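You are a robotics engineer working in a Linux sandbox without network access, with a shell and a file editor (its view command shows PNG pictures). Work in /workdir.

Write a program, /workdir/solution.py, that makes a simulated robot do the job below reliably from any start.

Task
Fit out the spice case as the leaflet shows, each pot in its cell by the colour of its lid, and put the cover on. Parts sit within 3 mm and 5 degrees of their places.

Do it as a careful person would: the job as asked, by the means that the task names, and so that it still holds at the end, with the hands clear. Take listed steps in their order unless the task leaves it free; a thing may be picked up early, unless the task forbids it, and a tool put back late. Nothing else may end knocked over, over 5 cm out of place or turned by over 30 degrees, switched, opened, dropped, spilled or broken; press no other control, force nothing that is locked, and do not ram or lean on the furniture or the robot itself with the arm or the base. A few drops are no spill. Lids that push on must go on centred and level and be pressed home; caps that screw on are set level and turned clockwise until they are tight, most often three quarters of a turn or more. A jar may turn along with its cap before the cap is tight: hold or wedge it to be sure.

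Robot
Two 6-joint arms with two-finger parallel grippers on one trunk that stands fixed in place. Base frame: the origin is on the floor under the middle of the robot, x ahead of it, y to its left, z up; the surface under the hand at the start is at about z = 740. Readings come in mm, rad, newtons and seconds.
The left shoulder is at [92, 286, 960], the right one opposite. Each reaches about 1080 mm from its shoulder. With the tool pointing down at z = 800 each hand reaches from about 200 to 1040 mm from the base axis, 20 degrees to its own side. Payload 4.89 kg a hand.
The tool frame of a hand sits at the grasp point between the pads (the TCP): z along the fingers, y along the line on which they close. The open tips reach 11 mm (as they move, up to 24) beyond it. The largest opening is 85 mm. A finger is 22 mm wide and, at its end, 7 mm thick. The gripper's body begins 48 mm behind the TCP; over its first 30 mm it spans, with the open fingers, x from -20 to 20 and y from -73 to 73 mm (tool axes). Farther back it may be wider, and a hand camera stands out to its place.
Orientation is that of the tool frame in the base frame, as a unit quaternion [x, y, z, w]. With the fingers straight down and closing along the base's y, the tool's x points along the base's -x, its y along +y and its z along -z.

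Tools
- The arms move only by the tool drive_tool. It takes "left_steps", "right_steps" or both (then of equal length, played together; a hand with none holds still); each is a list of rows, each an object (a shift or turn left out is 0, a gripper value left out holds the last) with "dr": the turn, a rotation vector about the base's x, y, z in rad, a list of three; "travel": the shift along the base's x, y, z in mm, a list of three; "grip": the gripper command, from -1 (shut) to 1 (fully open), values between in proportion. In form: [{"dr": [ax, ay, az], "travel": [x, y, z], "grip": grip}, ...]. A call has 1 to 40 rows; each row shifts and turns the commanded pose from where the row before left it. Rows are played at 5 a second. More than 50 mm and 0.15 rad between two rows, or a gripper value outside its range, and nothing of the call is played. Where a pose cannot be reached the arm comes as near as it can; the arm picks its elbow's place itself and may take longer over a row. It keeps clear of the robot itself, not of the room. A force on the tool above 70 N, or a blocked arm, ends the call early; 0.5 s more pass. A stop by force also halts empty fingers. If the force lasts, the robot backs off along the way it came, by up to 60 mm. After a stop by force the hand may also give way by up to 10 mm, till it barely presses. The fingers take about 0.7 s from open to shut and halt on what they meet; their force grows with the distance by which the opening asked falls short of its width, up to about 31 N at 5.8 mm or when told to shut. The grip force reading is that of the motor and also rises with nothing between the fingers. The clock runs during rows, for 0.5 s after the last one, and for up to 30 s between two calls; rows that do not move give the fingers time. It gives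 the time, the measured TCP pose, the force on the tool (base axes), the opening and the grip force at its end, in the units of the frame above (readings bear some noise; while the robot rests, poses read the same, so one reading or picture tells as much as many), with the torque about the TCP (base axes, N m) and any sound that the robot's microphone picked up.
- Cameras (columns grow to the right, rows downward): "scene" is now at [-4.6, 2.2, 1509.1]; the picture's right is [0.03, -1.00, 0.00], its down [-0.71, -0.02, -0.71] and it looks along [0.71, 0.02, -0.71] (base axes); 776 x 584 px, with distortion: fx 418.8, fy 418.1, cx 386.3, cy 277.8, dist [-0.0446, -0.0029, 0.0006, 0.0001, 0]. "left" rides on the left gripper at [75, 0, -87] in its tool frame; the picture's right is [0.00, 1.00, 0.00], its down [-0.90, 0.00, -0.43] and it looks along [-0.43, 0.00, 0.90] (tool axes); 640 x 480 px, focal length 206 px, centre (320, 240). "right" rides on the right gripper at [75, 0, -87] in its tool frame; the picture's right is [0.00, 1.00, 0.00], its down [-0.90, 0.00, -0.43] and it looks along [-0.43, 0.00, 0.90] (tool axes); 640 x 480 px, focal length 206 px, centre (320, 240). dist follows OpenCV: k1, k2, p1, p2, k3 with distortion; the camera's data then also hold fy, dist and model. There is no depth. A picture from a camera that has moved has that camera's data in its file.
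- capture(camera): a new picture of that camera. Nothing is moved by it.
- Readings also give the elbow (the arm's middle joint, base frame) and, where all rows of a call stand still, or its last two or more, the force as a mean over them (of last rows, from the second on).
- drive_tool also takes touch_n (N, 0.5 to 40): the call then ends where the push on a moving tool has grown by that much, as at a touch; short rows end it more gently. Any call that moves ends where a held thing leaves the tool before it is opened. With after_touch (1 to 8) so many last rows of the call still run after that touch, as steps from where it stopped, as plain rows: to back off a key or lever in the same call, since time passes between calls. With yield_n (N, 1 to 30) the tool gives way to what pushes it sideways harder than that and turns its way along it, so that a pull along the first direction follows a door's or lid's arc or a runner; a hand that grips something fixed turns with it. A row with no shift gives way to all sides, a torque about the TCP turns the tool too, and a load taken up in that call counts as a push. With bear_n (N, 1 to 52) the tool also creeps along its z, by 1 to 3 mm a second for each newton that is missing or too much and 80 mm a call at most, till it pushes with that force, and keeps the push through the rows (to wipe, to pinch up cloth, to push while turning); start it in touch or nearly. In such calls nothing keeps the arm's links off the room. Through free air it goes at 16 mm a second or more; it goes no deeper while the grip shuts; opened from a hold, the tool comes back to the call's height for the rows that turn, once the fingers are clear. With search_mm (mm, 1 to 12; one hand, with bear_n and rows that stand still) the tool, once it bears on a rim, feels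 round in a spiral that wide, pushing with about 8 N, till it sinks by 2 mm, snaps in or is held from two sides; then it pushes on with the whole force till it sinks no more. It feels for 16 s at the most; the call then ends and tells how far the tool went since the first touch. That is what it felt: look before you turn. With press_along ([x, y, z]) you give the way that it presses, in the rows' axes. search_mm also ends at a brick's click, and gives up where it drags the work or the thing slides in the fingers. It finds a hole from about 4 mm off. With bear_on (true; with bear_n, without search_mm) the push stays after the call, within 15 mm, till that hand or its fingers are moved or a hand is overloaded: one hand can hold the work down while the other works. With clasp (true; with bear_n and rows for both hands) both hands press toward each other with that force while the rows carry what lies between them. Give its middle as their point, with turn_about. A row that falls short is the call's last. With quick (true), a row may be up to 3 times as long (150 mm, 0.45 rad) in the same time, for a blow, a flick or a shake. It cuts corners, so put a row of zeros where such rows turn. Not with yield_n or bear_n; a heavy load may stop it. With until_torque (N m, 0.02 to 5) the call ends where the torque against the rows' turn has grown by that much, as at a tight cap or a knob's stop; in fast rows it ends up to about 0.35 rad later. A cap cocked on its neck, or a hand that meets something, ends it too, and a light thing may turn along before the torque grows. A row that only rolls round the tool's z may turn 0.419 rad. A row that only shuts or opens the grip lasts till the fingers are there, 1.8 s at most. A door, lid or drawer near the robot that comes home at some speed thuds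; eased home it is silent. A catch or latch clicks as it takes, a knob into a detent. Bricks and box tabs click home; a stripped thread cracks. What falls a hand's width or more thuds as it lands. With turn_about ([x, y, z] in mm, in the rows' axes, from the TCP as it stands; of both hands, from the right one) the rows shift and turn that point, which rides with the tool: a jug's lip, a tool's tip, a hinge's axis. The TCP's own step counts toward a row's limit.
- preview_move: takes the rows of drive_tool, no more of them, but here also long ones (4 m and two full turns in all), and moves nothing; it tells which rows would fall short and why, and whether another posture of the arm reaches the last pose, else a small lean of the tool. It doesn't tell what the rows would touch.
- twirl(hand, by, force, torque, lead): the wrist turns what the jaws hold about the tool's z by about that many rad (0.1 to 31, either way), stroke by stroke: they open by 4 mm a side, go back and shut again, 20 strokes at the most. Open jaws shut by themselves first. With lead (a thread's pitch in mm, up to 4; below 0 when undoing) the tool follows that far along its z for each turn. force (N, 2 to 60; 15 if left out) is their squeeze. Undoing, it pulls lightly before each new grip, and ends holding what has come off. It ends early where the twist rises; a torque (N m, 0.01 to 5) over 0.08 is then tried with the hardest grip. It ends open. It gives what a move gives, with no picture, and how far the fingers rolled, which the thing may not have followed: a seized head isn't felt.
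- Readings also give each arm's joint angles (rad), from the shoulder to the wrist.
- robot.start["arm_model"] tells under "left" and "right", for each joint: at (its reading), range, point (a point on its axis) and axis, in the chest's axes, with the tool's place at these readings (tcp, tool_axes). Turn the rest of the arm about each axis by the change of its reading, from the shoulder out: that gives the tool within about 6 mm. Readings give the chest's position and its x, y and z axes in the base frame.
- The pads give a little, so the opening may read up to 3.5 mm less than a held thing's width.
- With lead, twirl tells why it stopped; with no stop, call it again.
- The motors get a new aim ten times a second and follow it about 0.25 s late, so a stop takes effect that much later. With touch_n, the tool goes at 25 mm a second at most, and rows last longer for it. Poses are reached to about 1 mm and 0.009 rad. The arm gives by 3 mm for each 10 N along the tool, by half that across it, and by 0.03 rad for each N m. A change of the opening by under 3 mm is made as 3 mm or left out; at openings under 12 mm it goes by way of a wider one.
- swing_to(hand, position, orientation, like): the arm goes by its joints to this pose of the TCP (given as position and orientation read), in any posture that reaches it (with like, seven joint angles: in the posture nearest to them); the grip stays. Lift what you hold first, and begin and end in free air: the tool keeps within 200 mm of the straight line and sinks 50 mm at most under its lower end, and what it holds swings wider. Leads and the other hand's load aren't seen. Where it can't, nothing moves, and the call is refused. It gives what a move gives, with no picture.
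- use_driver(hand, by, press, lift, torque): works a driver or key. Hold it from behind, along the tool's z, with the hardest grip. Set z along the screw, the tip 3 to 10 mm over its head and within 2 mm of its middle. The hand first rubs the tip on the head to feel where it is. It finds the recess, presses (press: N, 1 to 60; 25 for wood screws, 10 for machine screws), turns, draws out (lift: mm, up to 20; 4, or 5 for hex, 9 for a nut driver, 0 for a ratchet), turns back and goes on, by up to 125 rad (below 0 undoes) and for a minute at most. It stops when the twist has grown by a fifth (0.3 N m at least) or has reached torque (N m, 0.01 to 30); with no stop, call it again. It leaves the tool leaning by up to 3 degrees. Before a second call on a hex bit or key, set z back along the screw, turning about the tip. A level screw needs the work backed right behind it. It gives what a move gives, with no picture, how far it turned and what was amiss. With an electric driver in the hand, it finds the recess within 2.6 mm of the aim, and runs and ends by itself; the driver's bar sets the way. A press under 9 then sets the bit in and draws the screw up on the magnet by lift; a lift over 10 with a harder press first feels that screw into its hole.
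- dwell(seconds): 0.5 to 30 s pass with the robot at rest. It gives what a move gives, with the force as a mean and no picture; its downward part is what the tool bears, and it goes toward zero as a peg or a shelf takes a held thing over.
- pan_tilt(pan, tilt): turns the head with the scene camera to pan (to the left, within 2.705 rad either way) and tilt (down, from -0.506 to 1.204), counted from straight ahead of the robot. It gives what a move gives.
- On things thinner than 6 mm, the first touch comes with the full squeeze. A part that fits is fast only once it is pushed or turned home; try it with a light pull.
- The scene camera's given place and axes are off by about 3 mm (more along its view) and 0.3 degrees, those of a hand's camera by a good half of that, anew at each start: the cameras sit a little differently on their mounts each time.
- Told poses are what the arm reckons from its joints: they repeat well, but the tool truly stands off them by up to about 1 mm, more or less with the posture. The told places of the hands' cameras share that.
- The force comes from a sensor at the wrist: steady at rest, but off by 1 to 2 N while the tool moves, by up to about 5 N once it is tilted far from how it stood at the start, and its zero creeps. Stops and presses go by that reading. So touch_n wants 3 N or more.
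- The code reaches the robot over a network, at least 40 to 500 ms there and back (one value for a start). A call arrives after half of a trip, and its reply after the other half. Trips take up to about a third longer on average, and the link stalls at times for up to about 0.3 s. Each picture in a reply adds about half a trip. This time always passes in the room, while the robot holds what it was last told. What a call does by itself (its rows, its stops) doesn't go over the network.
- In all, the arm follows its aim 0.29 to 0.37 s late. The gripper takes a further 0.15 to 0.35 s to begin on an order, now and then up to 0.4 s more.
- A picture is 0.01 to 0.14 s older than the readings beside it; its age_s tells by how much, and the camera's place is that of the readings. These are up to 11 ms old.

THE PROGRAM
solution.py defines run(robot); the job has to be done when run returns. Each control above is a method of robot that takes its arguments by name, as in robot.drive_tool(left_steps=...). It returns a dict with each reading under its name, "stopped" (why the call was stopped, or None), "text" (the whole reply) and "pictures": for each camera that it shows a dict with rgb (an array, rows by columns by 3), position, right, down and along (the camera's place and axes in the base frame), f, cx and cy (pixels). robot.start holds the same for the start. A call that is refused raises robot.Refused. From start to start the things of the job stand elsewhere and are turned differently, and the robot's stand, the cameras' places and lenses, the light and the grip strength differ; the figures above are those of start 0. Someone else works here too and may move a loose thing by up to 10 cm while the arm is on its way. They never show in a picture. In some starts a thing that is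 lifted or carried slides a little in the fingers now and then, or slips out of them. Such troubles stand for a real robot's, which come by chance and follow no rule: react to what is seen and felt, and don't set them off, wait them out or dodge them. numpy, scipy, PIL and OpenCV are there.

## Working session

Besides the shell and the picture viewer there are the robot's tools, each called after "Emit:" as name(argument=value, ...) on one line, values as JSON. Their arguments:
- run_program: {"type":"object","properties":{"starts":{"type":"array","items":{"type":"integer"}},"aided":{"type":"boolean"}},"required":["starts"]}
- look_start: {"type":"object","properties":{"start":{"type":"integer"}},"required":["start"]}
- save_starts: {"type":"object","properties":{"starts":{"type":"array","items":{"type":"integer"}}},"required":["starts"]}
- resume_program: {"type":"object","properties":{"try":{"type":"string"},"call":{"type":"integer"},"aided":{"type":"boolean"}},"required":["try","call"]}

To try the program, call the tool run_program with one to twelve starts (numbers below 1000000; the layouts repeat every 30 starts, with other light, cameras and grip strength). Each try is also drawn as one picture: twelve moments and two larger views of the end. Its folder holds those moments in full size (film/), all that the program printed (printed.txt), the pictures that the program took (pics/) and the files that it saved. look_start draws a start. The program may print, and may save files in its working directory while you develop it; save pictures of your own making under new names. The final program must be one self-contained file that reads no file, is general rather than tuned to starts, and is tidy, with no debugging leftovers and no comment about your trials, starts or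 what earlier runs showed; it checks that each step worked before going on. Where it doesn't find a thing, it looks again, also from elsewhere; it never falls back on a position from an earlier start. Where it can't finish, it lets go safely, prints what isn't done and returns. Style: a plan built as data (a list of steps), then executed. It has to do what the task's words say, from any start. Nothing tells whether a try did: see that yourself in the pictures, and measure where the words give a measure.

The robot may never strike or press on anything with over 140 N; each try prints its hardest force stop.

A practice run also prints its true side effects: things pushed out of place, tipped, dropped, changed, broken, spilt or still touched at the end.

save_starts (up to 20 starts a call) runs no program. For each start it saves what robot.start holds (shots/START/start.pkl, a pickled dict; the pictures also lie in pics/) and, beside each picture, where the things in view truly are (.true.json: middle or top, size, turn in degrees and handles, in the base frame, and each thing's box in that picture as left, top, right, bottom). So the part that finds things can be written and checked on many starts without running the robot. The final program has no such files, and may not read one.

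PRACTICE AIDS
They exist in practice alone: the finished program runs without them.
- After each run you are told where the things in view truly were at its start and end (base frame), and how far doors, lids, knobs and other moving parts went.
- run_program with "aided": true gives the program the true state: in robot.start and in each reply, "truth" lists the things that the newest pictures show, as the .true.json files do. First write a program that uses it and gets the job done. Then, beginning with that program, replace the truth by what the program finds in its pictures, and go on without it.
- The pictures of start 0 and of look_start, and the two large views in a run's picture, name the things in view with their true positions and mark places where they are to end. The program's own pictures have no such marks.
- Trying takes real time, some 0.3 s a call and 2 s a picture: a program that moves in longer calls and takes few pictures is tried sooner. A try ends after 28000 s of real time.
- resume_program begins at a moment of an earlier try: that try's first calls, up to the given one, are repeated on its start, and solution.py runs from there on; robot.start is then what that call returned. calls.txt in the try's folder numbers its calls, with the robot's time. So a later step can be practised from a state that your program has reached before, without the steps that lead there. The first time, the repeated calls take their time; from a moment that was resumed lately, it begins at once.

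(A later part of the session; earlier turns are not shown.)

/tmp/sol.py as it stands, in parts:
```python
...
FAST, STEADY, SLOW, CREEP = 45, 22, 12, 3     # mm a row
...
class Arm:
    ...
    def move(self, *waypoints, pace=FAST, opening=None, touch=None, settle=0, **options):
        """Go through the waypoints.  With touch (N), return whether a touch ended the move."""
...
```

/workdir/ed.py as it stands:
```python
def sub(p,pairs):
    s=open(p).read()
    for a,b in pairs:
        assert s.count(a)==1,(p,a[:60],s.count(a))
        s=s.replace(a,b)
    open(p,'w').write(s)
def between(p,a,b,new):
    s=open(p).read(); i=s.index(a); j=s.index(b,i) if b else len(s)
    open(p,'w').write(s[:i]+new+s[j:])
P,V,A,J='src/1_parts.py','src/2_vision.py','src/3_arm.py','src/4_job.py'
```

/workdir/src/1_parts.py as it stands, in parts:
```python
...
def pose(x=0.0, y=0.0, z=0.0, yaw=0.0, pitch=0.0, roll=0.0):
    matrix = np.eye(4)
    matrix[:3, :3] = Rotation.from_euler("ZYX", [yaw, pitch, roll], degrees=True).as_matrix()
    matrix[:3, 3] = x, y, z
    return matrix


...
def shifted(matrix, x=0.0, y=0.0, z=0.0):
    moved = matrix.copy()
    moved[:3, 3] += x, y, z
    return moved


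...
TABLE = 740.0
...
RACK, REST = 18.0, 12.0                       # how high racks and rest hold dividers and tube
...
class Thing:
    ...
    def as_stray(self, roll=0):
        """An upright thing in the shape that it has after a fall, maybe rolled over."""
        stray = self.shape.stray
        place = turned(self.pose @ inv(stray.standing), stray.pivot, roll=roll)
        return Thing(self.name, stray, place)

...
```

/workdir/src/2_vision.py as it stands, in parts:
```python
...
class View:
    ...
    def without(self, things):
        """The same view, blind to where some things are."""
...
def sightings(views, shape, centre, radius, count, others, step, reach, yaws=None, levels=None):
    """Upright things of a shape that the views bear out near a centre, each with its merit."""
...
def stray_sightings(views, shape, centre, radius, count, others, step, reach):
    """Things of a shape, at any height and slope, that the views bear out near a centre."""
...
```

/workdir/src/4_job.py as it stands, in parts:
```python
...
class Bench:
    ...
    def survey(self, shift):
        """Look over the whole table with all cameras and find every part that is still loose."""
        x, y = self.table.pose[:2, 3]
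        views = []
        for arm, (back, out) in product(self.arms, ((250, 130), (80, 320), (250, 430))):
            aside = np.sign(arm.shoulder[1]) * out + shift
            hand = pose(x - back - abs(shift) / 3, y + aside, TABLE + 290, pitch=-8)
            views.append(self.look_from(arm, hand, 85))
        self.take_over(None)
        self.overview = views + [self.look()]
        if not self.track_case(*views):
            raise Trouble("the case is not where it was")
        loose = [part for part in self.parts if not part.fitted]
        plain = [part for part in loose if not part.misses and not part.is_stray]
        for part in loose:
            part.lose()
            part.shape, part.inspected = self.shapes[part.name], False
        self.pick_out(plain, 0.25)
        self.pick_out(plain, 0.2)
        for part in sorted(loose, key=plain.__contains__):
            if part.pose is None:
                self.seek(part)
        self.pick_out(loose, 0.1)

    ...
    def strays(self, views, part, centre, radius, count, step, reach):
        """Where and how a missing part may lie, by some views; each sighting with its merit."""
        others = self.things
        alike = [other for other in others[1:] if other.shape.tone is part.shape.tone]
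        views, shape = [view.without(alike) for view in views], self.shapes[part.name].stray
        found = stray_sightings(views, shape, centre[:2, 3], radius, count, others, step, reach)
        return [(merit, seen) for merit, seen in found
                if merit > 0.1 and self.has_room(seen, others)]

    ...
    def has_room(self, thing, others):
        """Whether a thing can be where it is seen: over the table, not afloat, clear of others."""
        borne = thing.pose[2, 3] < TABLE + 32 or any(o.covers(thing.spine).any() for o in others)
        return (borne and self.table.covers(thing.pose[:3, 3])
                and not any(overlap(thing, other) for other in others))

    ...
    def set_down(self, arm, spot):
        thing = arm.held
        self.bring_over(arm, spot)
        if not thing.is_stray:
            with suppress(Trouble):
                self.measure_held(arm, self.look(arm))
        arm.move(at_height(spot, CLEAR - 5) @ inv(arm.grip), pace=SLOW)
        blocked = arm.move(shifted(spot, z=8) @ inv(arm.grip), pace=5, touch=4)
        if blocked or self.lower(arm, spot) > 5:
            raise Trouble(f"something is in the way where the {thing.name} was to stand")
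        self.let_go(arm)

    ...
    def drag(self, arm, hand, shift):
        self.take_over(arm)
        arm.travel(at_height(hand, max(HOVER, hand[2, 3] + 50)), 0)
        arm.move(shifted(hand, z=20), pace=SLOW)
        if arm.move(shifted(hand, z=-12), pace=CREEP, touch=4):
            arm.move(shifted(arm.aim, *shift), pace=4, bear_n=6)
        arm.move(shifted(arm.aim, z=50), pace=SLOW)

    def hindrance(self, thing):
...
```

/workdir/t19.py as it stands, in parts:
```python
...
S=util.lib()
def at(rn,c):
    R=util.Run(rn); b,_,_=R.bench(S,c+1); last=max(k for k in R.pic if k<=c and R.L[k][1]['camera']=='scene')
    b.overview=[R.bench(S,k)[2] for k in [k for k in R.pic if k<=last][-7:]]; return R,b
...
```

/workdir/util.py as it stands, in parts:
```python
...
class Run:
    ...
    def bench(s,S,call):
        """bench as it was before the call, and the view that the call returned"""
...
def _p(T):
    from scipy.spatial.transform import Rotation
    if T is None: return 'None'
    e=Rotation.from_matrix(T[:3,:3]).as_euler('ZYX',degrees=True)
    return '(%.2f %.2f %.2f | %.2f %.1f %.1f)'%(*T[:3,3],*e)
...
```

```bash
cd /workdir && cat src/3_arm.py; sed -n 215,352p src/2_vision.py
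```

```text
# ---------------------------------------------------------------- moving
# A hand's frame is its tool frame turned upright: z points back up the fingers, x away from the
# camera, and the fingers close along y.

UPRIGHT = np.diag([-1.0, 1.0, -1.0, 1.0])
FAST, STEADY, SLOW, CREEP = 45, 22, 12, 3     # mm a row
CLEAR = TABLE + 96                            # whatever is carried passes above this
HOVER = TABLE + 125                           # the empty hand travels above this


class Trouble(Exception):
    """Something went wrong that a fresh look and another try may mend."""


def fingertip(opening):
    """How far the fingers reach beyond the grasp point."""
    return np.interp(opening, (24, 40, 60, 85), (24, 22.5, 19, 11))


def tip_points(opening):
    outer = opening / 2 + 5
    return list(product((-11, 0, 11), (-outer, outer), [2 - fingertip(opening)]))


def hand_points(opening):
    """Points on the outside of fingers, knuckles, body and camera."""
    tip, inner = -fingertip(opening), opening / 2
    profile = [(0, 0), (7, 0), (0, 15), (9, 15), (0, 37), (14, 37), (33, 45)]
    points = [(x, side * (inner + y), tip + z)
              for (y, z), x, side in product(profile, (-11, 0, 11), (-1, 1))]
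    points += product((-20, 20), (-70, -35, 0, 35, 70), (48, 63, 78))
    points += product((-42, 42), (-30, 0, 30), (80, 100, 120))
    return np.array(points + list(product((-95, -55), (-22, 0, 22), (75, 105))))


def rows_through(poses):
    """Rows from pose to pose, in the robot's steps of 0.1 mm and 0.01 degrees so that no
    remainders add up."""
    turns = [np.zeros(3)] + [turn_between(start, end) for start, end in zip(poses, poses[1:])]
    turns = np.radians(np.diff(np.degrees(np.cumsum(turns, 0)).round(2), axis=0))
    shifts = np.diff(np.array(poses)[:, :3, 3].round(1), axis=0)
    return [{"travel": shift, "dr": turn} for shift, turn in zip(shifts.tolist(), turns.tolist())]


class Arm:
    def __init__(self, robot, side, readings):
        self.robot, self.side, self.readings = robot, side, readings
        model = robot.start["arm_model"][side]
        joints, across = np.array(model["point"]), np.array(model["axis"][1])
        flat = joints - np.outer(joints @ across, across)
        self.shoulder = joints[0] + robot.start["chest position"]
        self.offset = (model["tcp"] - joints[0]) @ across
        self.length = norm(flat[3] - flat[1]) + norm(flat[4] - flat[3])
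        self.wrist = (joints[6] - joints[5]) @ model["axis"][5]
        self.tool = (model["tcp"] - joints[5]) @ model["tool_axes"][2]
        self.home = pose(330, self.shoulder[1] * 1.2, TABLE + 260)
        self.hand = self.read_hand()
        self.aim = self.hand                  # the pose that the arm was last told
        self.camera_poses = []                # its camera's, in the hand's frame
        self.mount = np.zeros(6)              # how its camera truly sits, against what is told
        self.held = None                      # the thing in the fingers
        self.first_grip = self.grip = None    # its pose in the hand when it was taken, and now

    def read_hand(self):
        tool = pose(*self.readings[self.side + "_position"])
        tool[:3, :3] = Rotation.from_quat(self.readings[self.side + "_orientation"]).as_matrix()
        return tool @ UPRIGHT

    def note_camera(self, camera):
        """Take the hand's pose from that of its camera, which is told more finely."""
        self.camera_poses.append(inv(self.read_hand()) @ camera)
        self.hand = camera @ inv(np.mean(self.camera_poses, 0))

    def hold(self, thing, place):
        """Note that a thing is in the fingers, and where it is."""
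        self.held, thing.pose, thing.fitted = thing, place, False
        self.first_grip = self.grip = inv(self.hand) @ place

    @property
    def sag(self):
        """How far the held thing seems to have slid down."""
        return max((self.hand @ (self.first_grip - self.grip))[2, 3], 0)

    @property
    def opening(self):
        return self.readings[self.side + "_grip_width"]

    @property
    def force(self):
        return np.array(self.readings[self.side + "_wrist_force"])

    @property
    def moment(self):
        return np.array(self.readings[self.side + "_moment"])

    def posture(self, hand):
        """The heading of the arm, the length that it has to spare, and the twist of its wrist."""
        x, y, z = hand[:3, 3] + self.tool * hand[:3, 2] - self.shoulder
        out = np.sqrt(max(x * x + y * y - self.offset ** 2, 1.0))
        heading = np.arctan2(y, x) - np.arctan2(self.offset, out)
        ahead = np.array([np.cos(heading), np.sin(heading), 0])
        link = unit(np.cross((-ahead[1], ahead[0], 0), hand[:3, 2]))
        spare = self.length - norm(out * ahead + (0, 0, z) - abs(self.wrist) * link)
        twist = np.arctan2(-link @ hand[:3, 1], link @ hand[:3, 0])
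        return np.degrees(heading), spare, np.degrees(twist)

    def reaches(self, hand, margin=6.0):
        _, spare, twist = self.posture(hand)
        return margin < spare < self.length - 160 and abs(twist) < 155

    def within_reach(self, hand, margin=2.0):
        """The pose, drawn toward the shoulder as far as is needed to reach it."""
        for _ in range(8):
            lack = margin - self.posture(hand)[1]
            if lack > 0:
                hand = shifted(hand, *lack * unit(self.shoulder[:2] - hand[:2, 3]))
        return hand

    def path(self, start, end, pace):
        """Poses along a straight move that turns the wrist the way its joint allows."""
        def numbers(hand):
            yaw, pitch, roll = Rotation.from_matrix(hand[:3, :3]).as_euler("ZYX", degrees=True)
            heading = self.posture(hand)[0]
            return np.array([*hand[:3, 3], heading + wrap(yaw - heading), pitch, roll])

        first, last = numbers(start), numbers(end)
        count = int(max(norm((last - first)[:3]) / pace, norm((last - first)[3:]) / 7)) + 1
        return [self.within_reach(pose(*row)) for row in np.linspace(first, last, count + 1)[1:]]

    def drive(self, rows, **options):
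        try:
            reply = self.robot.drive_tool(**{self.side + "_steps": rows}, **options)
        except self.robot.Refused as refusal:
            raise Trouble(f"the {self.side} arm refused a move: {refusal}") from refusal
        self.readings.update(reply)
        self.hand = self.read_hand()
        if self.held:
            self.held.pose = self.hand @ self.grip
            if self.opening < 3 or "left the" in (reply["stopped"] or ""):
                lost, self.held, self.aim = self.held, None, self.hand
                lost.lose()
                raise Trouble(f"the {lost.name} slipped out of the fingers")
        return reply["stopped"]

    def move(self, *waypoints, pace=FAST, opening=None, touch=None, settle=0, **options):
        """Go through the waypoints.  With touch (N), return whether a touch ended the move."""
        poses = [self.aim]
        for waypoint in waypoints:
            poses += self.path(poses[-1], waypoint, pace)
        poses += poses[-1:] * settle
        rows = rows_through(poses)
        if opening is not None:
            rows[0]["grip"] = opening / 42.5 - 1
        if touch:
            options["touch_n"] = touch
        stopped = None
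        while rows and not stopped:
            stopped = self.drive(rows[:40], **options)
            del rows[:40]
        self.aim = self.stopping_place(poses) if stopped else poses[-1]
        astray = norm((self.hand - self.aim)[:3, 3])
        touched = bool(stopped and touch and "as was asked" in stopped)
        if astray > 4 and not touched:
            self.aim = self.hand
        if (stopped or astray > 8) and not touched:
            raise Trouble(stopped or f"the {self.side} arm fell short of its aim")
        return touched

    def stopping_place(self, poses):
        """The pose on a path that lies nearest to the hand."""
        here, nearest = self.hand, []
        for start, end in zip(poses, poses[1:]):
            step = np.concatenate([(end - start)[:3, 3], 100 * turn_between(start, end)])
            gone = np.concatenate([(here - start)[:3, 3], 100 * turn_between(start, here)])
            step *= np.clip(gone @ step / max(step @ step, 1e-9), 0, 1)
            place = nudge(step / (1, 1, 1, 100, 100, 100), start[:3, 3]) @ start
            nearest.append((norm(gone - step), place))
        return min(nearest, key=lambda pair: pair[0])[1]

    def set_opening(self, opening):
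        self.drive([{"grip": min(opening, 85) / 42.5 - 1}])

    def grasp(self, hand, width):
        """Ease the open fingers to a pose, and shut them on something of a width."""
        opening = self.opening
        if self.move(hand, pace=5, touch=5):
            raise Trouble("the fingers met something on their way")
        self.set_opening(0)
        if abs(self.opening - width) > 3.6:
            self.set_opening(max(opening, self.opening + 8))
            raise Trouble("the fingers did not get hold of it")

    def travel(self, target, opening=None):
        """Take the empty hand to a pose, over everything on the table."""
        if self.aim[2, 3] < HOVER - 15:
            self.move(shifted(self.aim, z=HOVER - self.aim[2, 3]), pace=STEADY)
        self.move(self.within_reach(target), opening=opening, settle=2)

    def park(self):
        if norm((self.aim - self.home)[:3, 3]) > 20:
            self.travel(self.home)


                                   weighted @ offsets - (state / spread)[free])
            misses = offsets - rows @ step
        state[free] += step * spread[free]
        thing.move_to(start @ nudge(state[:6], pivot), riders)
        mount[:] = state[6:12]
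        support = np.mean(distinct * (np.abs(misses) < 1.0))
    return support


def table_top(centre, length, width, yaw):
    shape = Shape("table", [block(length, width, (-20, 0))], [], None, [], 180)
    return Thing("table", shape, pose(centre[0], centre[1], TABLE, yaw))


def find_table(view, centre):
    grid = square_grid(centre, 900, 5)
    rgb, seen = view.level(grid, TABLE)
    bare = np.uint8(lit_table(cv2.blur(rgb, (3, 3))) * seen)
    bare = cv2.morphologyEx(bare, cv2.MORPH_OPEN, np.ones((4, 4), np.uint8))
    labels = cv2.connectedComponents(bare)[1]
    middle = labels[(np.abs(grid - centre) < (120, 450)).all(-1)]
    spots = grid[np.isin(labels, middle[middle > 0])]
    if len(spots) < 2000:
        return None
    middle, (length, width), yaw = cv2.minAreaRect(np.float32(spots))
    return table_top(middle, length, width, yaw)


def slot_darkness(views, case_pose):
    """How much darker the liner is where this pose of the case has its slots."""
    slots = [((x, 96.5), (0, -1)) for x in SHORT_SLOTS]
    slots += [((102 * side, y), (-side, 0)) for y in LONG_SLOTS for side in (-1, 1)]
    votes = []
    for view, ((x, y), (nx, ny)), z in product(views, slots, (20, 26, 32)):
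        sight = unit(apply(inv(case_pose), view.eye) - (x, y, z))
        points = apply(case_pose, [(x + k * ny, y + k * nx, z) for k in (-2, 0, 2, -9, -7, 7, 9)])
        if sight @ (nx, ny, 0) > 0.3 and sight[2] > 0.3 and view.shows(points).all():
            shade = np.log(view.colours(points)[:, 0] + 0.05)
            votes.append(min(shade[3:5].mean(), shade[5:].mean()) - shade[:3].mean())
    return np.mean(votes) if votes else 0.0


def evidence(views, divider, rivals, others):
    """Positive if the views show a divider's cut-outs where the first of two rival guesses has
    them, negative if where the second has."""
    half = divider.shape.extent[0]
    points = apply(divider.pose, list(product(np.arange(-half, half), (-4, 4), range(1, 36))))
    total = 0.0
    for view in views:
        rays, wood = points - view.eye, []
        for cut, whole in (rivals, rivals[::-1]):
            telling = (view.shows(points) & np.isinf(cut.entry(view.eye, rays, 1))
                       & np.isfinite(whole.entry(view.eye, rays, -1)))
            for other in others:
                if other is not divider and telling.any():
                    hidden = other.entry(view.eye, rays[telling], 1, other.shape.outline)
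                    telling[telling] = np.isinf(hidden)
            if telling.sum() >= 8:
                wood.append(np.mean(redness(view.colours(points[telling])) > 0.1))
        total += wood[1] - wood[0] if len(wood) == 2 else 0
    return total


def overlap(one, other):
    """Whether two things would have to share their room."""
    upright = not (one.is_stray or other.is_stray)
    gap = min(one.distance(other.spine, upright).min(), other.distance(one.spine, upright).min())
    if not upright:
        return gap < -1
    return gap < (8 if one.shape.tone is other.shape.tone else 2.5)


def best_first(pairs):
    return sorted(pairs, key=lambda pair: -pair[0])


def sightings(views, shape, centre, radius, count, others, step, reach, yaws=None, levels=None):
    """Upright things of a shape that the views bear out near a centre, each with its merit."""
    found, shunned = [], others if radius > 50 else ()
    for z in levels or [TABLE + level for level in shape.levels]:
        for score, place in search(views, shape, z, centre, radius, yaws, step, count, shunned):
            if score > 0.12:
                thing = Thing(shape.kind, shape, place)
                support = fit(views, thing, others, ON_TABLE, (reach, 3, 2, 2))
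                if support > 0.3:
                    found.append((shape.weight * score * support, thing))
    return best_first(found)


def agreement(views, thing, others):
    """How much more a thing's colour shows where it should than just beside that."""
    shape, inside, beside = thing.shape, [np.zeros(40)], [np.zeros(1)]
    size = max(norm(np.abs(solid.middle - shape.pivot) + solid.half) for solid in shape.outline)
    grid = square_grid((0, 0), 1.2 * size + 8, 2 + size / 100).reshape(-1, 2)
    for view in views:
        eye = view.eye
        points = apply(thing.pose, shape.pivot) + grid @ view.camera[:3, :2].T
        points = points[view.shows(points)]
        rays = points[np.isfinite(thing.entry(eye, points - eye, 7, shape.outline))] - eye
        if len(rays):
            front = np.min([other.entry(eye, rays, -1) for other in (thing, *others)], 0)
            shown = thing.entry(eye, rays, solids=shape.outline) < front
            likeness = (shape.colour or shape.patches[0].likeness)(view.colours(eye + rays))
            inside.append(likeness[shown])
            beside.append(likeness[~shown])
    return np.concatenate(inside).mean() - np.concatenate(beside).mean()


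def shortlist(views, shape, place, count=64):
    """The attitudes at a place in which a thing's colour stands out best along its ground plan."""
    poses = np.array([turned(place, shape.pivot, *turn) for turn in shape.attitudes])
    if len(poses) <= count:
        return poses
    points, marks = shape.footprint @ poses[:, :3, :3].swapaxes(1, 2) + poses[:, None, :3, 3], 0
    for view in views:
        likeness = np.float32(shape.colour(view.rgb))
        contrast = (cv2.blur(likeness, (5, 5)) - cv2.blur(likeness, (35, 35))) * view.clear
        marks = marks + view.sample(contrast, view.project(points)).mean(1)
    return poses[np.argsort(-marks)[:count]]


def stray_sightings(views, shape, centre, radius, count, others, step, reach):
    """Things of a shape, at any height and slope, that the views bear out near a centre."""
    places, found, reaches = [], [], (2 * reach, reach, reach, 3, 2, 2)
    for score, place in best_first(pair for z in range(0, 120, 12) for pair in search(
            views, shape, TABLE + z, centre, radius, None, step, count)):
        if score > 0.1 and all(norm((place - other)[:3, 3]) > 15 * step for other in places):
            places.append(place)
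    for place in places[:count]:
        near = [other for other in others if other.covers(place[:3, 3], shape.extent[0] + 50)]
        guesses = [Thing(shape.kind, shape, guess) for guess in shortlist(views, shape, place)]
        for _, thing in best_first((agreement(views, guess, near), guess) for guess in guesses)[:6]:
            support = fit(views, thing, near, ANYHOW, reaches, shape.pivot)
            thing.pose = max((turned(thing.pose, shape.pivot, *turn) for turn in shape.likenesses),
                             key=lambda like: like[2, 2])
            odds = 1 + 0.1 * min((thing.pose @ shape.standing)[2, 2], 0)     # seldom upside down
            found.append((shape.weight * odds * support * agreement(views, thing, near), thing))
    return best_first(found)
```

```bash
cd /workdir && sed -n 150,460p src/1_parts.py
```

```text
                facing, outward = radial[:, self.across] @ unit(sight), outward - radial
                keep = keep & (np.abs(facing) > 0.6) if cap @ self.middle > 0 else facing > 0.6
            yield np.hstack([points, np.cross(cap, radial), outward])[keep]
        for side in (-1, 1) if norm(sight) > 1.5 * radius else ():
            angle = np.arctan2(sight[1], sight[0]) + side * np.arccos(radius / norm(sight))
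            outward = np.cos(angle) * u + np.sin(angle) * v
            yield self.line(radius * outward, self.axis, outward, shape.spacing)

    def edges(self, eye, up, shape):
        boxy = self.axis is None
        return self.box_edges(eye, up, shape) if boxy else self.cylinder_edges(eye, shape)


def block(length, width, z, x=0.0, y=0.0):
    return Solid((x - length / 2, x + length / 2), (y - width / 2, y + width / 2), z)


def disc(radius, z):
    return Solid((-radius, radius), (-radius, radius), z, axis=2)


def roller(x, radius):
    return Solid(x, (-radius, radius), (0, 2 * radius), axis=0)


def walls(length, width, thickness, z):
    return [wall for side in (-0.5, 0.5) for wall in (
        block(length, thickness, z, y=side * (width - thickness)),
        block(thickness, width, z, x=side * (length - thickness)))]


def between_slots(half, slots, width=9.0):
    """The stretches of a board of this half length that its slots leave standing."""
    ends = [-half] + [at + side * width for at in sorted(slots) for side in (-0.5, 0.5)] + [half]
    return list(zip(ends[::2], ends[1::2]))


# ---------------------------------------------------------------- colours
# All of these take pictures whose channels are divided by those of the table top.

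def redness(rgb):
    return (rgb[..., 0] - rgb[..., 1]) / (rgb[..., 0] + 0.15)


def dark_wood(rgb):
    return ramp(redness(rgb), 0.08, 0.18) * ramp(rgb[..., 0], 1.1, 0.85)


def light_wood(rgb):
    yellowish = ramp(rgb[..., 2] - rgb[..., 1], 0.12, 0.04)
    brown = ramp(redness(rgb), 0.07, 0.15) * ramp(redness(rgb), 0.46, 0.38)
    return brown * yellowish * ramp(rgb[..., 0], 0.7, 1.45)


def tints(rgb):
    return rgb[..., ::2] / (rgb[..., 1:2] + 1e-3) - 1


def lit_table(rgb):
    return (np.abs(tints(rgb)).max(-1) < 0.052) & (rgb[..., 1] > 0.47)


def bare_table(rgb):
    """The table top, also in the shade, where it is a deeper green."""
    deeper = -tints(rgb).min(-1) - 0.35 * ramp(rgb[..., 1], 1.0, 0.5)
    return (ramp(tints(rgb).max(-1), 0.09, 0.05) * ramp(deeper, 0.14, 0.07)
            * ramp(rgb[..., 1], 0.2, 0.3))


def silver(rgb):
    return ramp(tints(rgb).min(-1), 0.02, 0.08) * ramp(rgb[..., 1], 0.55, 0.9)


def vanilla(rgb):
    return ramp(rgb[..., 1], 0.9, 0.55) * ramp(rgb[..., 2] - rgb[..., 1], -0.06, 0.02)


def dark_tone(rgb):
    return rgb[..., 0] - 2 * rgb[..., 1]


def light_tone(rgb):
    return 2 * rgb[..., 0] - 1.2 * rgb[..., 1] - 0.4 * rgb[..., 2]


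def silver_tone(rgb):
    return 2 * rgb[..., 2] + 0.3 * rgb[..., 0] - 2.15 * rgb[..., 1]


def cap_tone(rgb):
    """Silver is less green than the table and brighter than the case; its glints count little."""
    red, green, blue = np.moveaxis(rgb, -1, 0)
    greyness = (blue + np.minimum(red, 1.25 * green)) / (green + 0.025)
    return 1.1 * greyness + np.minimum(blue, 0.85) + 0.15 * blue


def behind_glass(rgb):
    return ramp(dark_tone(rgb), -1.2, -0.6)


LID_COLOURS = {
    "red": (1.13, 0.30, 0.25), "orange": (1.45, 0.75, 0.36), "yellow": (1.47, 1.15, 0.32),
    "green": (0.45, 0.79, 0.50), "teal": (0.37, 0.81, 0.97), "blue": (0.28, 0.52, 1.13),
    "purple": (0.66, 0.40, 0.98), "pink": (1.45, 0.86, 1.18), "brown": (0.74, 0.46, 0.33),
    "black": (0.27, 0.25, 0.30), "grey": (0.83, 0.77, 0.93), "white": (1.45, 1.30, 1.50),
}


def lid_mismatch(rgb, colour, shade=0.1):
    """How unlike a lid a pixel is, in standard deviations; shade and glare count little."""
    mean, white = np.array(LID_COLOURS[colour]), np.array(LID_COLOURS["white"])
    glare = 0.12 * (white * (mean / white).max() - mean)
    spread = ((0.04 + 0.1 * mean.std()) ** 2 * np.eye(3) + shade ** 2 * np.outer(mean, mean)
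              + np.outer(glare, glare) + 0.08 ** 2)
    whiten = np.linalg.cholesky(inv(spread))
    return norm((rgb - mean.astype(np.float32)) @ whiten.astype(np.float32), axis=-1)


# ---------------------------------------------------------------- the parts
# A part's frame lies in the middle of its foot, with x along its length and z up.

TABLE = 740.0
FLOOR, RIM, LINER = 8.0, 36.0, 44.0           # heights of the case's floor, outer wall and liner
LONG_SLOTS, SHORT_SLOTS = (47.5, -5.5, -58.5), (-53.0, 0.0, 53.0)
CELL_ROWS, CELL_COLUMNS = (74.0, 21.0, -32.0), (-79.5, -26.5, 26.5, 79.5)
TUBE_ROW, CRADLE = -79.5, 39.0
RACK, REST = 18.0, 12.0                       # how high racks and rest hold dividers and tube


@dataclass(eq=False)
class Patch:
    """An area that stands out from its surroundings, seen in a level plane at some height."""
    likeness: object
    solids: list
    height: float


@dataclass(eq=False)
class Shape:
    kind: str
    solids: list                # what is opaque and in the way
    outline: list               # the solids whose edges are measured
    tone: object                # falls on crossing those edges outward
    patches: list               # what it is first found by
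    period: float               # the turn after which it looks the same; 0 if it is round
    top_only: bool = False
    spacing: float = 3.0
    levels: tuple = (0,)        # the heights over the table at which it may wait
    glass: tuple = ()           # solids that are in the way but hide nothing
    weight: float = 1.0         # makes up for being hard to see, or easy to imagine
    gloss: float = 0.0          # how readily its upright sides mirror the table
    ends: tuple = (36, 36)      # how far the two ends of a board reach down
    stray: "Stray" = None       # the same part after a fall

    @property
    def extent(self):
        """Half its length and half its width."""
        return np.max([np.abs(solid.middle) + solid.half for solid in self.solids], 0)[:2]

    @property
    def footprint(self):
        """Points that fill its ground plan, just over its foot."""
        plan = square_grid((0, 0), self.extent[0], 4).reshape(-1, 2)
        gap = np.min([solid.distance(np.insert(plan, 2, solid.middle[2], 1))
                      for solid in self.solids], 0)
        return np.insert(plan[gap <= 0], 2, 4, 1)


@dataclass(eq=False)
class Stray(Shape):
    """The shape of a part that may lie anyhow, in the frame that it has when it lies flat."""
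    standing: np.ndarray = None     # the frame of the upright part
    pivot: tuple = ()               # the middle of what it is found by
    attitudes: tuple = ((),)        # the turns about that in which it is tried
    likenesses: tuple = ((),)       # the turns about that which leave it the same
    colour: object = None           # what its outline is filled with, if unlike its first patch


ROLLS = tuple((0, 0, roll) for roll in range(0, 360, 2))


def case_shape():
    outer = walls(228, 217, 8, (0, RIM))
    liner = [block(212, 4, (0, LINER), y=-98.5)]
    liner += [Solid(x, (96.5, 100.5), (0, LINER)) for x in between_slots(106, SHORT_SLOTS)]
    liner += [Solid((102 * side, 106 * side), y, (0, LINER))
              for side in (-1, 1) for y in between_slots(100.5, LONG_SLOTS)]
    solids = outer + liner + [block(228, 217, (0, FLOOR))]
    patches = [Patch(dark_wood, solids, RIM), Patch(dark_wood, outer + liner, RIM)]
    return Shape("case", solids, outer + liner, dark_tone, patches, 180)


def flat_divider_shape(upper, lower):
    """A divider on its face, its top edge toward y, made of these stretches of either half."""
    solids = [Solid(x, (0, 18), (0, 8)) for x in upper]
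    solids += [Solid(x, (-18, 0), (0, 8)) for x in lower]
    face = Patch(light_wood, [block(2 * np.max(upper), 32, (0, 8))], 4)
    return Stray("flat divider", solids, solids, light_tone, [face], 180, gloss=0.45,
                 standing=pose(0, -18, 4, roll=-90), pivot=(0, 0, 4), attitudes=ROLLS[::15],
                 likenesses=((), (0, 180)))


def long_divider_shape():
    stretches = between_slots(105.4, SHORT_SLOTS, 10.6)
    teeth = [Solid(x, (-4, 4), (0, 36)) for x in stretches]
    return Shape("long divider", teeth + [block(211, 8, (0, 18))], teeth, light_tone,
                 [Patch(light_wood, teeth, 36)], 180, top_only=True, spacing=2, levels=(RACK, 0),
                 stray=flat_divider_shape(stretches, [(-105.4, 105.4)]))


def short_divider_shape():
    board = [block(162.5, 8, (0, 36))]
    solids = [block(162.5, 8, (18, 36)), Solid((-72.75, 81.25), (-4, 4), (0, 36))]
    feet = between_slots(77, (-26.5, 26.5), 10.6)
    return Shape("short divider", solids, board, light_tone, [Patch(light_wood, board, 36)], 180,
                 top_only=True, spacing=2, levels=(RACK, 0), ends=(18, 36),
                 stray=flat_divider_shape([(-81.25, 81.25)], feet))


def pot_shape(colour):
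    def likeness(rgb):
        return ramp(lid_mismatch(rgb, colour), 3.5, 1.5)

    def tone(rgb):
        return -0.08 * lid_mismatch(rgb, colour, 0.2)

    blot = Patch(likeness, [Solid((4.5, 42.5), (-19, 19), (0, 42), axis=2)], 21)
    attitudes = ((0, -90), (0, 90), *product(range(0, 360, 30), (-60, -30, 0, 30, 60)))
    lying = Stray("lying pot", [roller((-33, 33), 21)], [roller((14, 33), 21)], tone, [blot], 0,
                  spacing=1.5, standing=pose(-33, 0, 21, pitch=90), pivot=(23.5, 0, 21),
                  attitudes=attitudes, likenesses=ROLLS)
    lid = [disc(20.8, (46, 65.6))]
    return Shape("pot", lid + [disc(20.4, (0, 46))], lid, tone, [Patch(likeness, lid, 65)], 0,
                 spacing=1.5, stray=lying)


def pot_foot_shape():
    foot = [disc(20.5, (1, 6))]
    return Shape("pot foot", foot + [disc(20.4, (1, 46))], foot, silver_tone, [], 0, spacing=1)


def tube_shape():
    caps = [roller((-95.8, -79.8), 12), roller((79.8, 95.8), 12)]
    patches = [Patch(silver, caps, 12), Patch(vanilla, [roller((-78, 78), 10)], 12)]
    looks = "tube", [roller((-95.8, 95.8), 12)], caps, cap_tone, patches, 180, True, 1
    stray = Stray(*looks, standing=pose(), pivot=(0, 0, 12), likenesses=ROLLS,
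                  attitudes=tuple(product([0], range(-30, 31, 6))))
    return Shape(*looks, levels=(REST, 0), weight=1.5, stray=stray)


def cover_shape():
    frame, knob = walls(222, 211, 4, (0, 12)), [disc(13.6, (57, 73.5))]
    patches = [Patch(behind_glass, frame, 6), Patch(dark_wood, knob, 70)]
    looks = "cover", frame + knob + [disc(9, (48, 57))], frame + knob, dark_tone
    glass, slopes = (block(222, 211, (0, 48)),), range(-36, 37, 6)
    stray = Stray(*looks, [Patch(dark_wood, [disc(15, (57, 73.5))], 65)], 0, glass=glass,
                  weight=6, standing=pose(), pivot=(0, 0, 65), colour=behind_glass,
                  attitudes=tuple(product(range(0, 180, 5), slopes, slopes)))
    return Shape(*looks, patches, 180, glass=glass, stray=stray)


@dataclass(eq=False)
class Thing:
    name: str
    shape: Shape
    pose: np.ndarray = None     # None while its place is not known
    fitted: bool = False        # it sits in the case
    inspected: bool = False     # it is known how high it lies, and which way round
    misses: tuple = ()          # the poses in which a hand has just failed to grip it
    last_seen: np.ndarray = None

    @property
    def is_stray(self):
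        return isinstance(self.shape, Stray)

    @property
    def spine(self):
        """Points along the middles of its solids."""
        return apply(self.pose, [solid.middle + k * solid.half * (1, 0, 0)
                                 for solid in self.shape.solids for k in (-0.7, 0, 0.7)])

    def lose(self):
        if self.pose is not None:
            self.last_seen, self.pose = self.pose, None

    def as_stray(self, roll=0):
        """An upright thing in the shape that it has after a fall, maybe rolled over."""
        stray = self.shape.stray
        place = turned(self.pose @ inv(stray.standing), stray.pivot, roll=roll)
        return Thing(self.name, stray, place)

    def move_to(self, place, riders=()):
        for rider in riders:
            rider.pose = place @ inv(self.pose) @ rider.pose
        self.pose = place

    def entry(self, eye, rays, grow=0.0, solids=None):
        local, rays = apply(inv(self.pose), eye), rays @ self.pose[:3, :3]
        return np.min([solid.entry(local, rays, grow) for solid in solids or self.shape.solids], 0)

    def distance(self, points, glazed=True):
        local = apply(inv(self.pose), points)
        solids = (*self.shape.solids, *(self.shape.glass if glazed else ()))
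        return np.min([solid.distance(local) for solid in solids], 0)

    def covers(self, points, margin=0.0):
        """Whether points lie within its ground plan."""
        local = np.abs(apply(inv(self.pose), points))[..., :2]
        return (local < self.shape.extent + margin).all(-1)
```

```bash
cd /workdir && cat t40.py t19.py util.py; ls runs | tail -15
```

```text
import sys,time,numpy as np,util
from t19 import at,S,_p
R,b=at('26:34',225)
for p in b.parts:
    if 'short' in p.name and p.pose is not None and p.pose[0,3]<640: p.pose=None
sh=b.shapes['short divider']; part=[p for p in b.parts if p.pose is None][0]
for cs in (195,197,199),(221,223,225):
    vs=[R.bench(S,c)[2] for c in cs]
    T=[S.Thing('short divider',sh,S.pose(612,-453,768,-108)),S.Thing('short divider',sh,S.pose(620,-490,758,-100))]
    for t in T:
        s=S.fit(vs,t,b.things,reaches=(5,3,2,2)); print('upright',_p(t.pose),'%.2f'%s,[('%.2f'%a,_p(p)) for a,p in S.search(vs,sh,t.pose[2,3],t.pose[:2,3],4,[S.yaw_of(t.pose)])])
        for turn in 0,180:
            f=S.Thing(t.name,sh,t.pose@S.pose(yaw=turn)).as_stray(); s=S.fit(vs,f,b.things,S.ANYHOW,(3,2,2),f.shape.pivot); print('   flat',_p(f.pose@f.shape.standing),'%.2f %.2f'%(s,S.agreement(vs,f,b.things)))
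    for m,t in S.sightings(vs,sh,(620,-460),110,4,b.things,2,5,None,(740,758,768))[:5]: print('  sight %.2f'%m,_p(t.pose))
util.save('/tmp/m.png',np.hstack([util.draw(S,v,T,k=1) for v in vs]))
import util,sys,numpy as np,time
from util import _p
S=util.lib()
def at(rn,c):
    R=util.Run(rn); b,_,_=R.bench(S,c+1); last=max(k for k in R.pic if k<=c and R.L[k][1]['camera']=='scene')
    b.overview=[R.bench(S,k)[2] for k in [k for k in R.pic if k<=last][-7:]]; return R,b
if __name__=='__main__':
  for a in sys.argv[1:]:
    rn,c=a.rsplit(':',1); R,b=at(rn,int(c))
    for p in b.parts:
        if p.is_stray and p.pose is not None:
            t=time.time(); c=b.plan_rescue(p); print(a,p.name,_p(p.pose))
            if c: print('    ',c.arm.side,_p(c.pick),'%.1f'%c.cost,c.lying,_p(c.spot),'%.1fs'%(time.time()-t))
            else: h=b.hindrance(p); print('    hindrance',h and (h.name,_p(h.pose)))
            for arm,hand,shift in b.shoves(p): print('    shove',arm.side,_p(hand),shift,any(b.grips_on(p,S.shifted(p.pose,*0.7*shift))))
            print('    %.1fs'%(time.time()-t))
import numpy as np, cv2, pickle, json
def load(s): return pickle.load(open(f'/workdir/shots/{s}/start.pkl','rb'))
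def project(c,P):
    P=np.asarray(P,float); d=P-np.asarray(c['position'])
    z=d@np.asarray(c['along']); x=d@np.asarray(c['right'])/z; y=d@np.asarray(c['down'])/z
    if c.get('dist') is not None:
        k1,k2,p1,p2,k3=c['dist']; r=x*x+y*y; k=1+k1*r+k2*r*r+k3*r**3
        x,y=x*k+2*p1*x*y+p2*(r+2*x*x), y*k+p1*(r+2*y*y)+2*p2*x*y
    return np.stack([c['cx']+c['f']*x,c['cy']+c.get('fy',c['f'])*y],-1)
def ortho(c,z,x0,x1,y0,y1,res):
    xs=np.arange(x1,x0,-res); ys=np.arange(y1,y0,-res)
    X,Y=np.meshgrid(xs,ys,indexing='ij')
    uv=project(c,np.stack([X,Y,np.full_like(X,z)],-1)).astype(np.float32)
    return cv2.remap(c['rgb'],uv[...,0],uv[...,1],cv2.INTER_CUBIC)
def truth(s):
    seen={}
    for c in ('scene','left','right'):
        for t in json.load(open(f'/workdir/shots/{s}/pics/000_{c}.true.json'))['things']:
            seen[(t['name'],tuple(t.get('centre',[])))]=t
    return list(seen.values())
def save(p,im): cv2.imwrite(p,im[...,::-1] if im.ndim==3 else im)
def loadpic(p):
    c=json.load(open(p.replace('.png','.json')))
    c={k:(np.array(v) if isinstance(v,list) else v) for k,v in c.items()}
    c['rgb']=cv2.imread(p)[...,::-1].copy(); return c
def plane(c,o,u,v,u0,u1,v0,v1,k=6,gamma=0.65,grid=10):
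    """rectify to plane o+a*u+b*v, a to the right, b up; tick marks"""
    A,Bv=np.meshgrid(np.arange(u0,u1,1/k),np.arange(v1,v0,-1/k))
    P=np.asarray(o,float)+A[...,None]*np.asarray(u)+Bv[...,None]*np.asarray(v)
    uv=project(c,P).astype(np.float32)
    im=cv2.remap(c['rgb'],uv[...,0],uv[...,1],cv2.INTER_CUBIC)
    im=(255*(im/255.)**gamma).astype(np.uint8)
    for a in range(int(np.ceil(u0/grid))*grid,int(u1),grid):
        for b in range(int(np.ceil(v0/grid))*grid,int(v1),grid):
            cv2.circle(im,(int((a-u0)*k),int((v1-b)*k)),1,(0,255,255),-1)
        if a%(2*grid)==0: cv2.putText(im,str(a),(int((a-u0)*k)-8,12),0,0.4,(0,0,255),1)
    for b in range(int(np.ceil(v0/grid))*grid,int(v1),grid): cv2.putText(im,str(b),(0,int((v1-b)*k)+4),0,0.4,(0,0,255),1)
    return im
def ax(d): return np.array([np.cos(np.radians(d)),np.sin(np.radians(d)),0])
Z=np.array([0,0,1.])
def lib():
    import types,glob,sys
    m=types.ModuleType('sol'); sys.modules['sol']=m
    src=''.join(open(f).read() for f in sorted(glob.glob('/workdir/src/*.py')))
    open('/tmp/sol.py','w').write(src)
    exec(compile(src,'/tmp/sol.py','exec'),m.__dict__); return m
def draw(S,view,things,k=2,others=None,label=False):
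    im=cv2.resize(np.clip(view.rgb*np.array([140,155,130]),0,255).astype(np.uint8),None,fx=k,fy=k,interpolation=cv2.INTER_CUBIC)
    for t in things:
        if t.pose is None: continue
        P,_,_=S.visible_edges(view,t,things if others is None else others)
        for p in (view.project(P)+0.5)*k-0.5:
            cv2.circle(im,(int(round(p[0])),int(round(p[1]))),0 if k<3 else 1,(255,0,255) if t.shape.kind!='pot' else (0,255,255),-1)
        if label and len(P): cv2.putText(im,t.name[:6],tuple(int(a) for a in view.project(P).mean(0)*k),0,0.35,(255,255,255),1)
    return im

def put_state(S,b,st):
    ts=[b.case]+b.parts
    for t,(p,f,h) in zip(ts,st['things']): t.pose,t.fitted,t.inspected=p,f,h
    for a,(m,h,g,aim,*fg) in zip(b.arms,st['arms']): a.first_grip=fg[0] if fg else g; a.mount[:]=m; a.held=None if h is None else ts[h]; a.grip=g; a.aim=aim
    for t,f in zip(ts[1:],st.get('stray',[0]*21)[1:]): t.shape=b.shapes[t.name].stray if f else b.shapes[t.name]
    for t,l in zip(ts,st.get('last',[])): t.last_seen=l
    b.table=S.table_top(*st['table']); b.head_mount[:]=st['head']
class Run:
    def __init__(s,n):
        import glob
        n,_,st=str(n).partition(':'); s.dir=glob.glob('/workdir/runs/%03d_start%s'%(int(n),st or '*'))[0]; s.L=pickle.load(open(s.dir+'/calls.pkl','rb'))
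        files=[f for f in sorted(glob.glob(s.dir+'/pics/*.png'),key=lambda f:int(f.split('/')[-1].split('_')[0])) if '/000_' not in f]
        s.pic=dict(zip([i for i,e in enumerate(s.L) if i and e[2]['pictures']],files))
    def replay(s,b,call):
        for a in b.arms: a.camera_poses=[]
        for e in s.L[1:call]:
            b.arms[0].readings.update(e[2])
            for a in b.arms:
                a.hand=a.read_hand(); p=e[2]['pictures'].get(a.side)
                if p:
                    M=np.eye(4);M[:3]=np.array([p[k] for k in('right','down','along','position')]).T; a.note_camera(M)
    def bench(s,S,call):
        """bench as it was before the call, and the view that the call returned"""
        class R: start=dict(s.L[0][2]); Refused=Exception
        P=S.build_plan(); P=P if len(s.L[call][3]["things"])>20 else [P[i] for i in (0,6,16,18,19)]; b=S.Bench(R,P); put_state(S,b,s.L[call][3])
        s.replay(b,call)
        for i,a in enumerate(b.arms):
            if a.held and len(s.L[call][3]['arms'][i])<5:
                k=call
                while s.L[k][3]['arms'][i][1] is not None: k-=1
                a.first_grip=s.L[k+1][3]['arms'][i][2]
        if call not in s.pic: return b,None,None
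        cam=s.L[call][1]['camera']; arm={'left':b.arms[0],'right':b.arms[1],'scene':None}[cam]
        R.capture=lambda camera: {'pictures':{camera:loadpic(s.pic[call])}}
        return b,arm,b.look(arm)

def _p(T):
    from scipy.spatial.transform import Rotation
    if T is None: return 'None'
    e=Rotation.from_matrix(T[:3,:3]).as_euler('ZYX',degrees=True)
    return '(%.2f %.2f %.2f | %.2f %.1f %.1f)'%(*T[:3,3],*e)
np.set_printoptions(precision=2,suppress=True,linewidth=200)
024_start13
024_start15
024_start16
024_start18
025_start16
025_start36
026_start30
026_start31
026_start32
026_start33
026_start34
026_start35
027_start35
028_start34
029_start32
```

```bash
cd /workdir && cat > /tmp/e.py <<'EOF'
from ed import *
sub(P,[("RACK, REST = 18.0, 12.0                       # how high racks and rest hold dividers and tube\n",
"RACK, REST = 18.0, 12.0                       # how high racks and rest hold dividers and tube\nRACK_TOP = 28.0\n")])
sub(V,[('''def stray_sightings(views, shape, centre, radius, count, others, step, reach):
    """Things of a shape, at any height and slope, that the views bear out near a centre."""
    places, found, reaches = [], [], (2 * reach, reach, reach, 3, 2, 2)
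''','''def stray_sightings(views, plain, centre, radius, count, others, step, reach):
    """Things of a shape, at any height and slope, that the views bear out near a centre."""
    shape, places, found, reaches = plain.stray, [], [], (2 * reach, reach, reach, 3, 2, 2)
'''),('''    for place in places[:count]:
        near =''','''    del places[count:]
    if RACK in plain.levels:
        places += [seen.as_stray().pose for _, seen in sightings(
            views, plain, centre, radius, 2, others, step, reach, levels=[TABLE + RACK_TOP])]
    for place in places:
        near =''')])
sub(J,[("self.shapes[part.name].stray\n        found = stray_sightings","self.shapes[part.name]\n        found = stray_sightings"),
('''            arm.move(shifted(arm.aim, *shift), pace=4, bear_n=6)
        arm.move(shifted(arm.aim, z=50), pace=SLOW)
''','''            with suppress(Trouble):
                arm.move(shifted(arm.aim, *shift), pace=4, bear_n=6)
        arm.move(shifted(arm.aim, z=50), pace=SLOW, settle=2)
        arm.aim = arm.hand                    # bearing down has shifted it
''')])
EOF
PYTHONPATH=. python3 /tmp/e.py; cat > t42.py <<'EOF'
import sys,time,numpy as np,util
from t19 import at,S,_p
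R,b=at('26:34',225)
for p in b.parts:
    if 'short' in p.name and p.pose is not None and p.pose[0,3]<640: p.pose=None
part=[p for p in b.parts if p.pose is None][0]
for cs in (195,197,199),(221,223,225):
    vs=[R.bench(S,c)[2] for c in cs]; t=time.time()
    for m,seen in b.strays(vs,part,S.pose(620,-460,760),110,3,2.5,5): print('%.2f'%m,_p(seen.pose@seen.shape.standing))
    print('%.1fs'%(time.time()-t))
t=time.time()
for m,seen in b.strays(b.overview,part,S.pose(620,-460,760),200,5,4,3): print('%.2f'%m,_p(seen.pose@seen.shape.standing))
print('%.1fs'%(time.time()-t))
EOF
python3 t42.py; grep -n "bear_n" runs/027_start35/calls.txt | head -3; sed -n 95,150p src/2_vision.py
```

```text
0.13 (632.51 -431.60 757.94 | 71.67 0.6 -30.1)
4.2s
0.13 (630.83 -441.66 754.89 | 71.68 1.1 -33.0)
0.10 (599.28 -448.29 782.43 | -100.54 19.7 -124.6)
4.3s
8.6s
    return np.float32(ramp(gap, step / 2, -step / 2)), np.float32((gap > 1) & (gap < 8))


def search(views, shape, z, centre, radius, yaws=None, step=1.5, count=1, others=()):
    """The poses at height z near a centre where a shape's patches stand out best, with scores."""
    half = 10 + norm(shape.extent)
    grid = square_grid(centre, radius + half, step)
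    layers = []
    for patch in shape.patches:
        planes = [view.level(grid, z + patch.height) for view in views]
        layers.append((sum(np.float32(patch.likeness(rgb)) * seen for rgb, seen in planes),
                       sum(seen for _, seen in planes), stencils(patch, half, step)))
    margin, enough = int(half / step), 0.7 if len(views) == 1 else 2.0
    inner = grid[margin:-margin, margin:-margin]
    best, best_yaw = np.full(inner.shape[:2], -1.0), np.zeros(inner.shape[:2])
    for yaw in np.arange(0, shape.period or 1, max(2, 250 // half)) if yaws is None else yaws:
        turn, score = cv2.getRotationMatrix2D((margin, margin), -float(yaw), 1), 0
        for likeness, seen, masks in layers:
            for sign, mask in zip((1, -1), masks):
                mask = cv2.warpAffine(mask, turn, mask.shape) / mask.sum()
                share = np.maximum(cv2.matchTemplate(seen, mask, cv2.TM_CCORR), enough)
                score = score + sign * cv2.matchTemplate(likeness, mask, cv2.TM_CCORR) / share
        best_yaw[score > best] = yaw
        best = np.maximum(best, score)
    best[norm(inner - np.asarray(centre)[:2], axis=-1) > radius] = -1
    found = []
    while len(found) < count and best.max() > -1:
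        peak = np.unravel_index(best.argmax(), best.shape)
        place = pose(*inner[peak], z, best_yaw[peak])
        if not any(other.covers(place[:3, 3], 10) for other in others):
            found.append((best[peak] / len(layers), place))
        local = np.abs((inner - inner[peak]) @ place[:2, :2])
        best[(local[..., 0] < 0.7 * half) & (local[..., 1] < 20)] = -1
    return found


def visible_edges(view, thing, others):
    """Points on a thing's outline that the camera can see, with their tangents and normals."""
    shape, eye, turn = thing.shape, view.eye, thing.pose[:3, :3].T
    local_eye, up = apply(inv(thing.pose), eye), thing.pose[2, :3]
    runs = [run for solid in shape.outline for run in solid.edges(local_eye, up, shape)]
    rows = np.vstack(runs + [np.empty((0, 9))])
    points, tangents = apply(thing.pose, rows[:, :3]), rows[:, 3:6] @ turn
    if not len(points):
        return points, points, points
    rays = points - eye
    normals = unit(np.cross(rays, tangents))
    normals *= np.sign((normals * (rows[:, 6:] @ turn)).sum(1))[:, None]
    beside = rays + normals * norm(rays, axis=1, keepdims=True) / view.focal[0]
    keep = view.shows(points) & view.shows(points + 4 * (beside - rays))
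    keep &= thing.entry(eye, rays, -0.3) > 1
    if shape.gloss:
        keep &= thing.distance(points + 2 * rows[:, 6:] @ turn) > 2.5
    elif not shape.top_only:
        for ray in (0.8 * rays + 0.2 * beside, 2 * beside - rays):
            keep &= np.isinf(thing.entry(eye, ray, solids=shape.outline))
```

```bash
cd /workdir && cat > t43.py <<'EOF'
import sys,time,numpy as np,util
from t19 import at,S,_p
R,b=at('26:34',225)
for p in b.parts:
    if 'short' in p.name and p.pose is not None: print(_p(p.pose),p.fitted)
    if 'short' in p.name and p.pose is not None and p.pose[0,3]<640: p.pose=None
part=[p for p in b.parts if p.pose is None][0]; print(part.name)
plain=b.shapes[part.name]
for cs in (195,197,199),(221,223,225):
    vs=[R.bench(S,c)[2] for c in cs]; t=time.time()
    others=b.things; alike=[o for o in others[1:] if o.shape.tone is part.shape.tone]
    vs=[v.without(alike) for v in vs]
    for m,seen in S.sightings(vs,plain,(620,-460),110,2,others,2.5,5,levels=[768]):
        print('seed %.2f'%m,_p(seen.pose))
    for m,seen in S.stray_sightings(vs,plain,(620,-460),110,3,others,2.5,5)[:6]:
        print('  %.2f'%m,_p(seen.pose@seen.shape.standing),b.has_room(seen,others), seen.pose[2,3])
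EOF
python3 t43.py
```

```text
(651.27 -495.62 757.48 | 80.06 -0.0 0.0) False
short divider
seed 0.50 (611.24 -452.99 768.07 | 71.68 -0.0 0.0)
seed 0.20 (630.38 -395.26 768.01 | 71.62 0.0 0.0)
  0.38 (612.72 -449.26 805.09 | 71.69 0.3 -167.8) False 786.6519805329374
  0.27 (610.24 -457.94 811.12 | 70.79 -6.1 -168.1) False 792.7880212909249
  0.23 (611.20 -454.83 804.29 | 72.08 0.5 -179.3) False 786.23876293342
  0.18 (630.23 -396.23 804.63 | 71.67 0.5 -168.1) False 786.1898309526678
  0.13 (632.51 -431.60 757.94 | 71.67 0.6 -30.1) True 771.5040502641453
  0.10 (644.53 -400.74 758.84 | 71.60 1.2 -33.6) True 771.6266982706318
seed 0.47 (611.16 -453.16 768.16 | 71.71 -0.0 0.0)
seed 0.16 (632.56 -388.42 768.04 | 71.70 0.0 0.0)
  0.45 (602.93 -450.70 770.12 | -108.28 -0.4 -13.7) False 786.655182585726
  0.40 (612.56 -449.25 804.94 | 71.72 0.4 -172.2) False 786.56424925226
  0.38 (609.74 -457.04 804.99 | 71.73 0.3 -172.5) False 786.6190712112807
  0.21 (608.23 -458.13 795.53 | -109.62 8.2 -179.6) False 777.6873788818267
  0.18 (630.04 -396.30 804.54 | 71.69 0.4 -170.3) False 786.12743790448
  0.17 (630.07 -396.26 804.47 | 71.68 0.4 -172.3) False 786.09998874206
```

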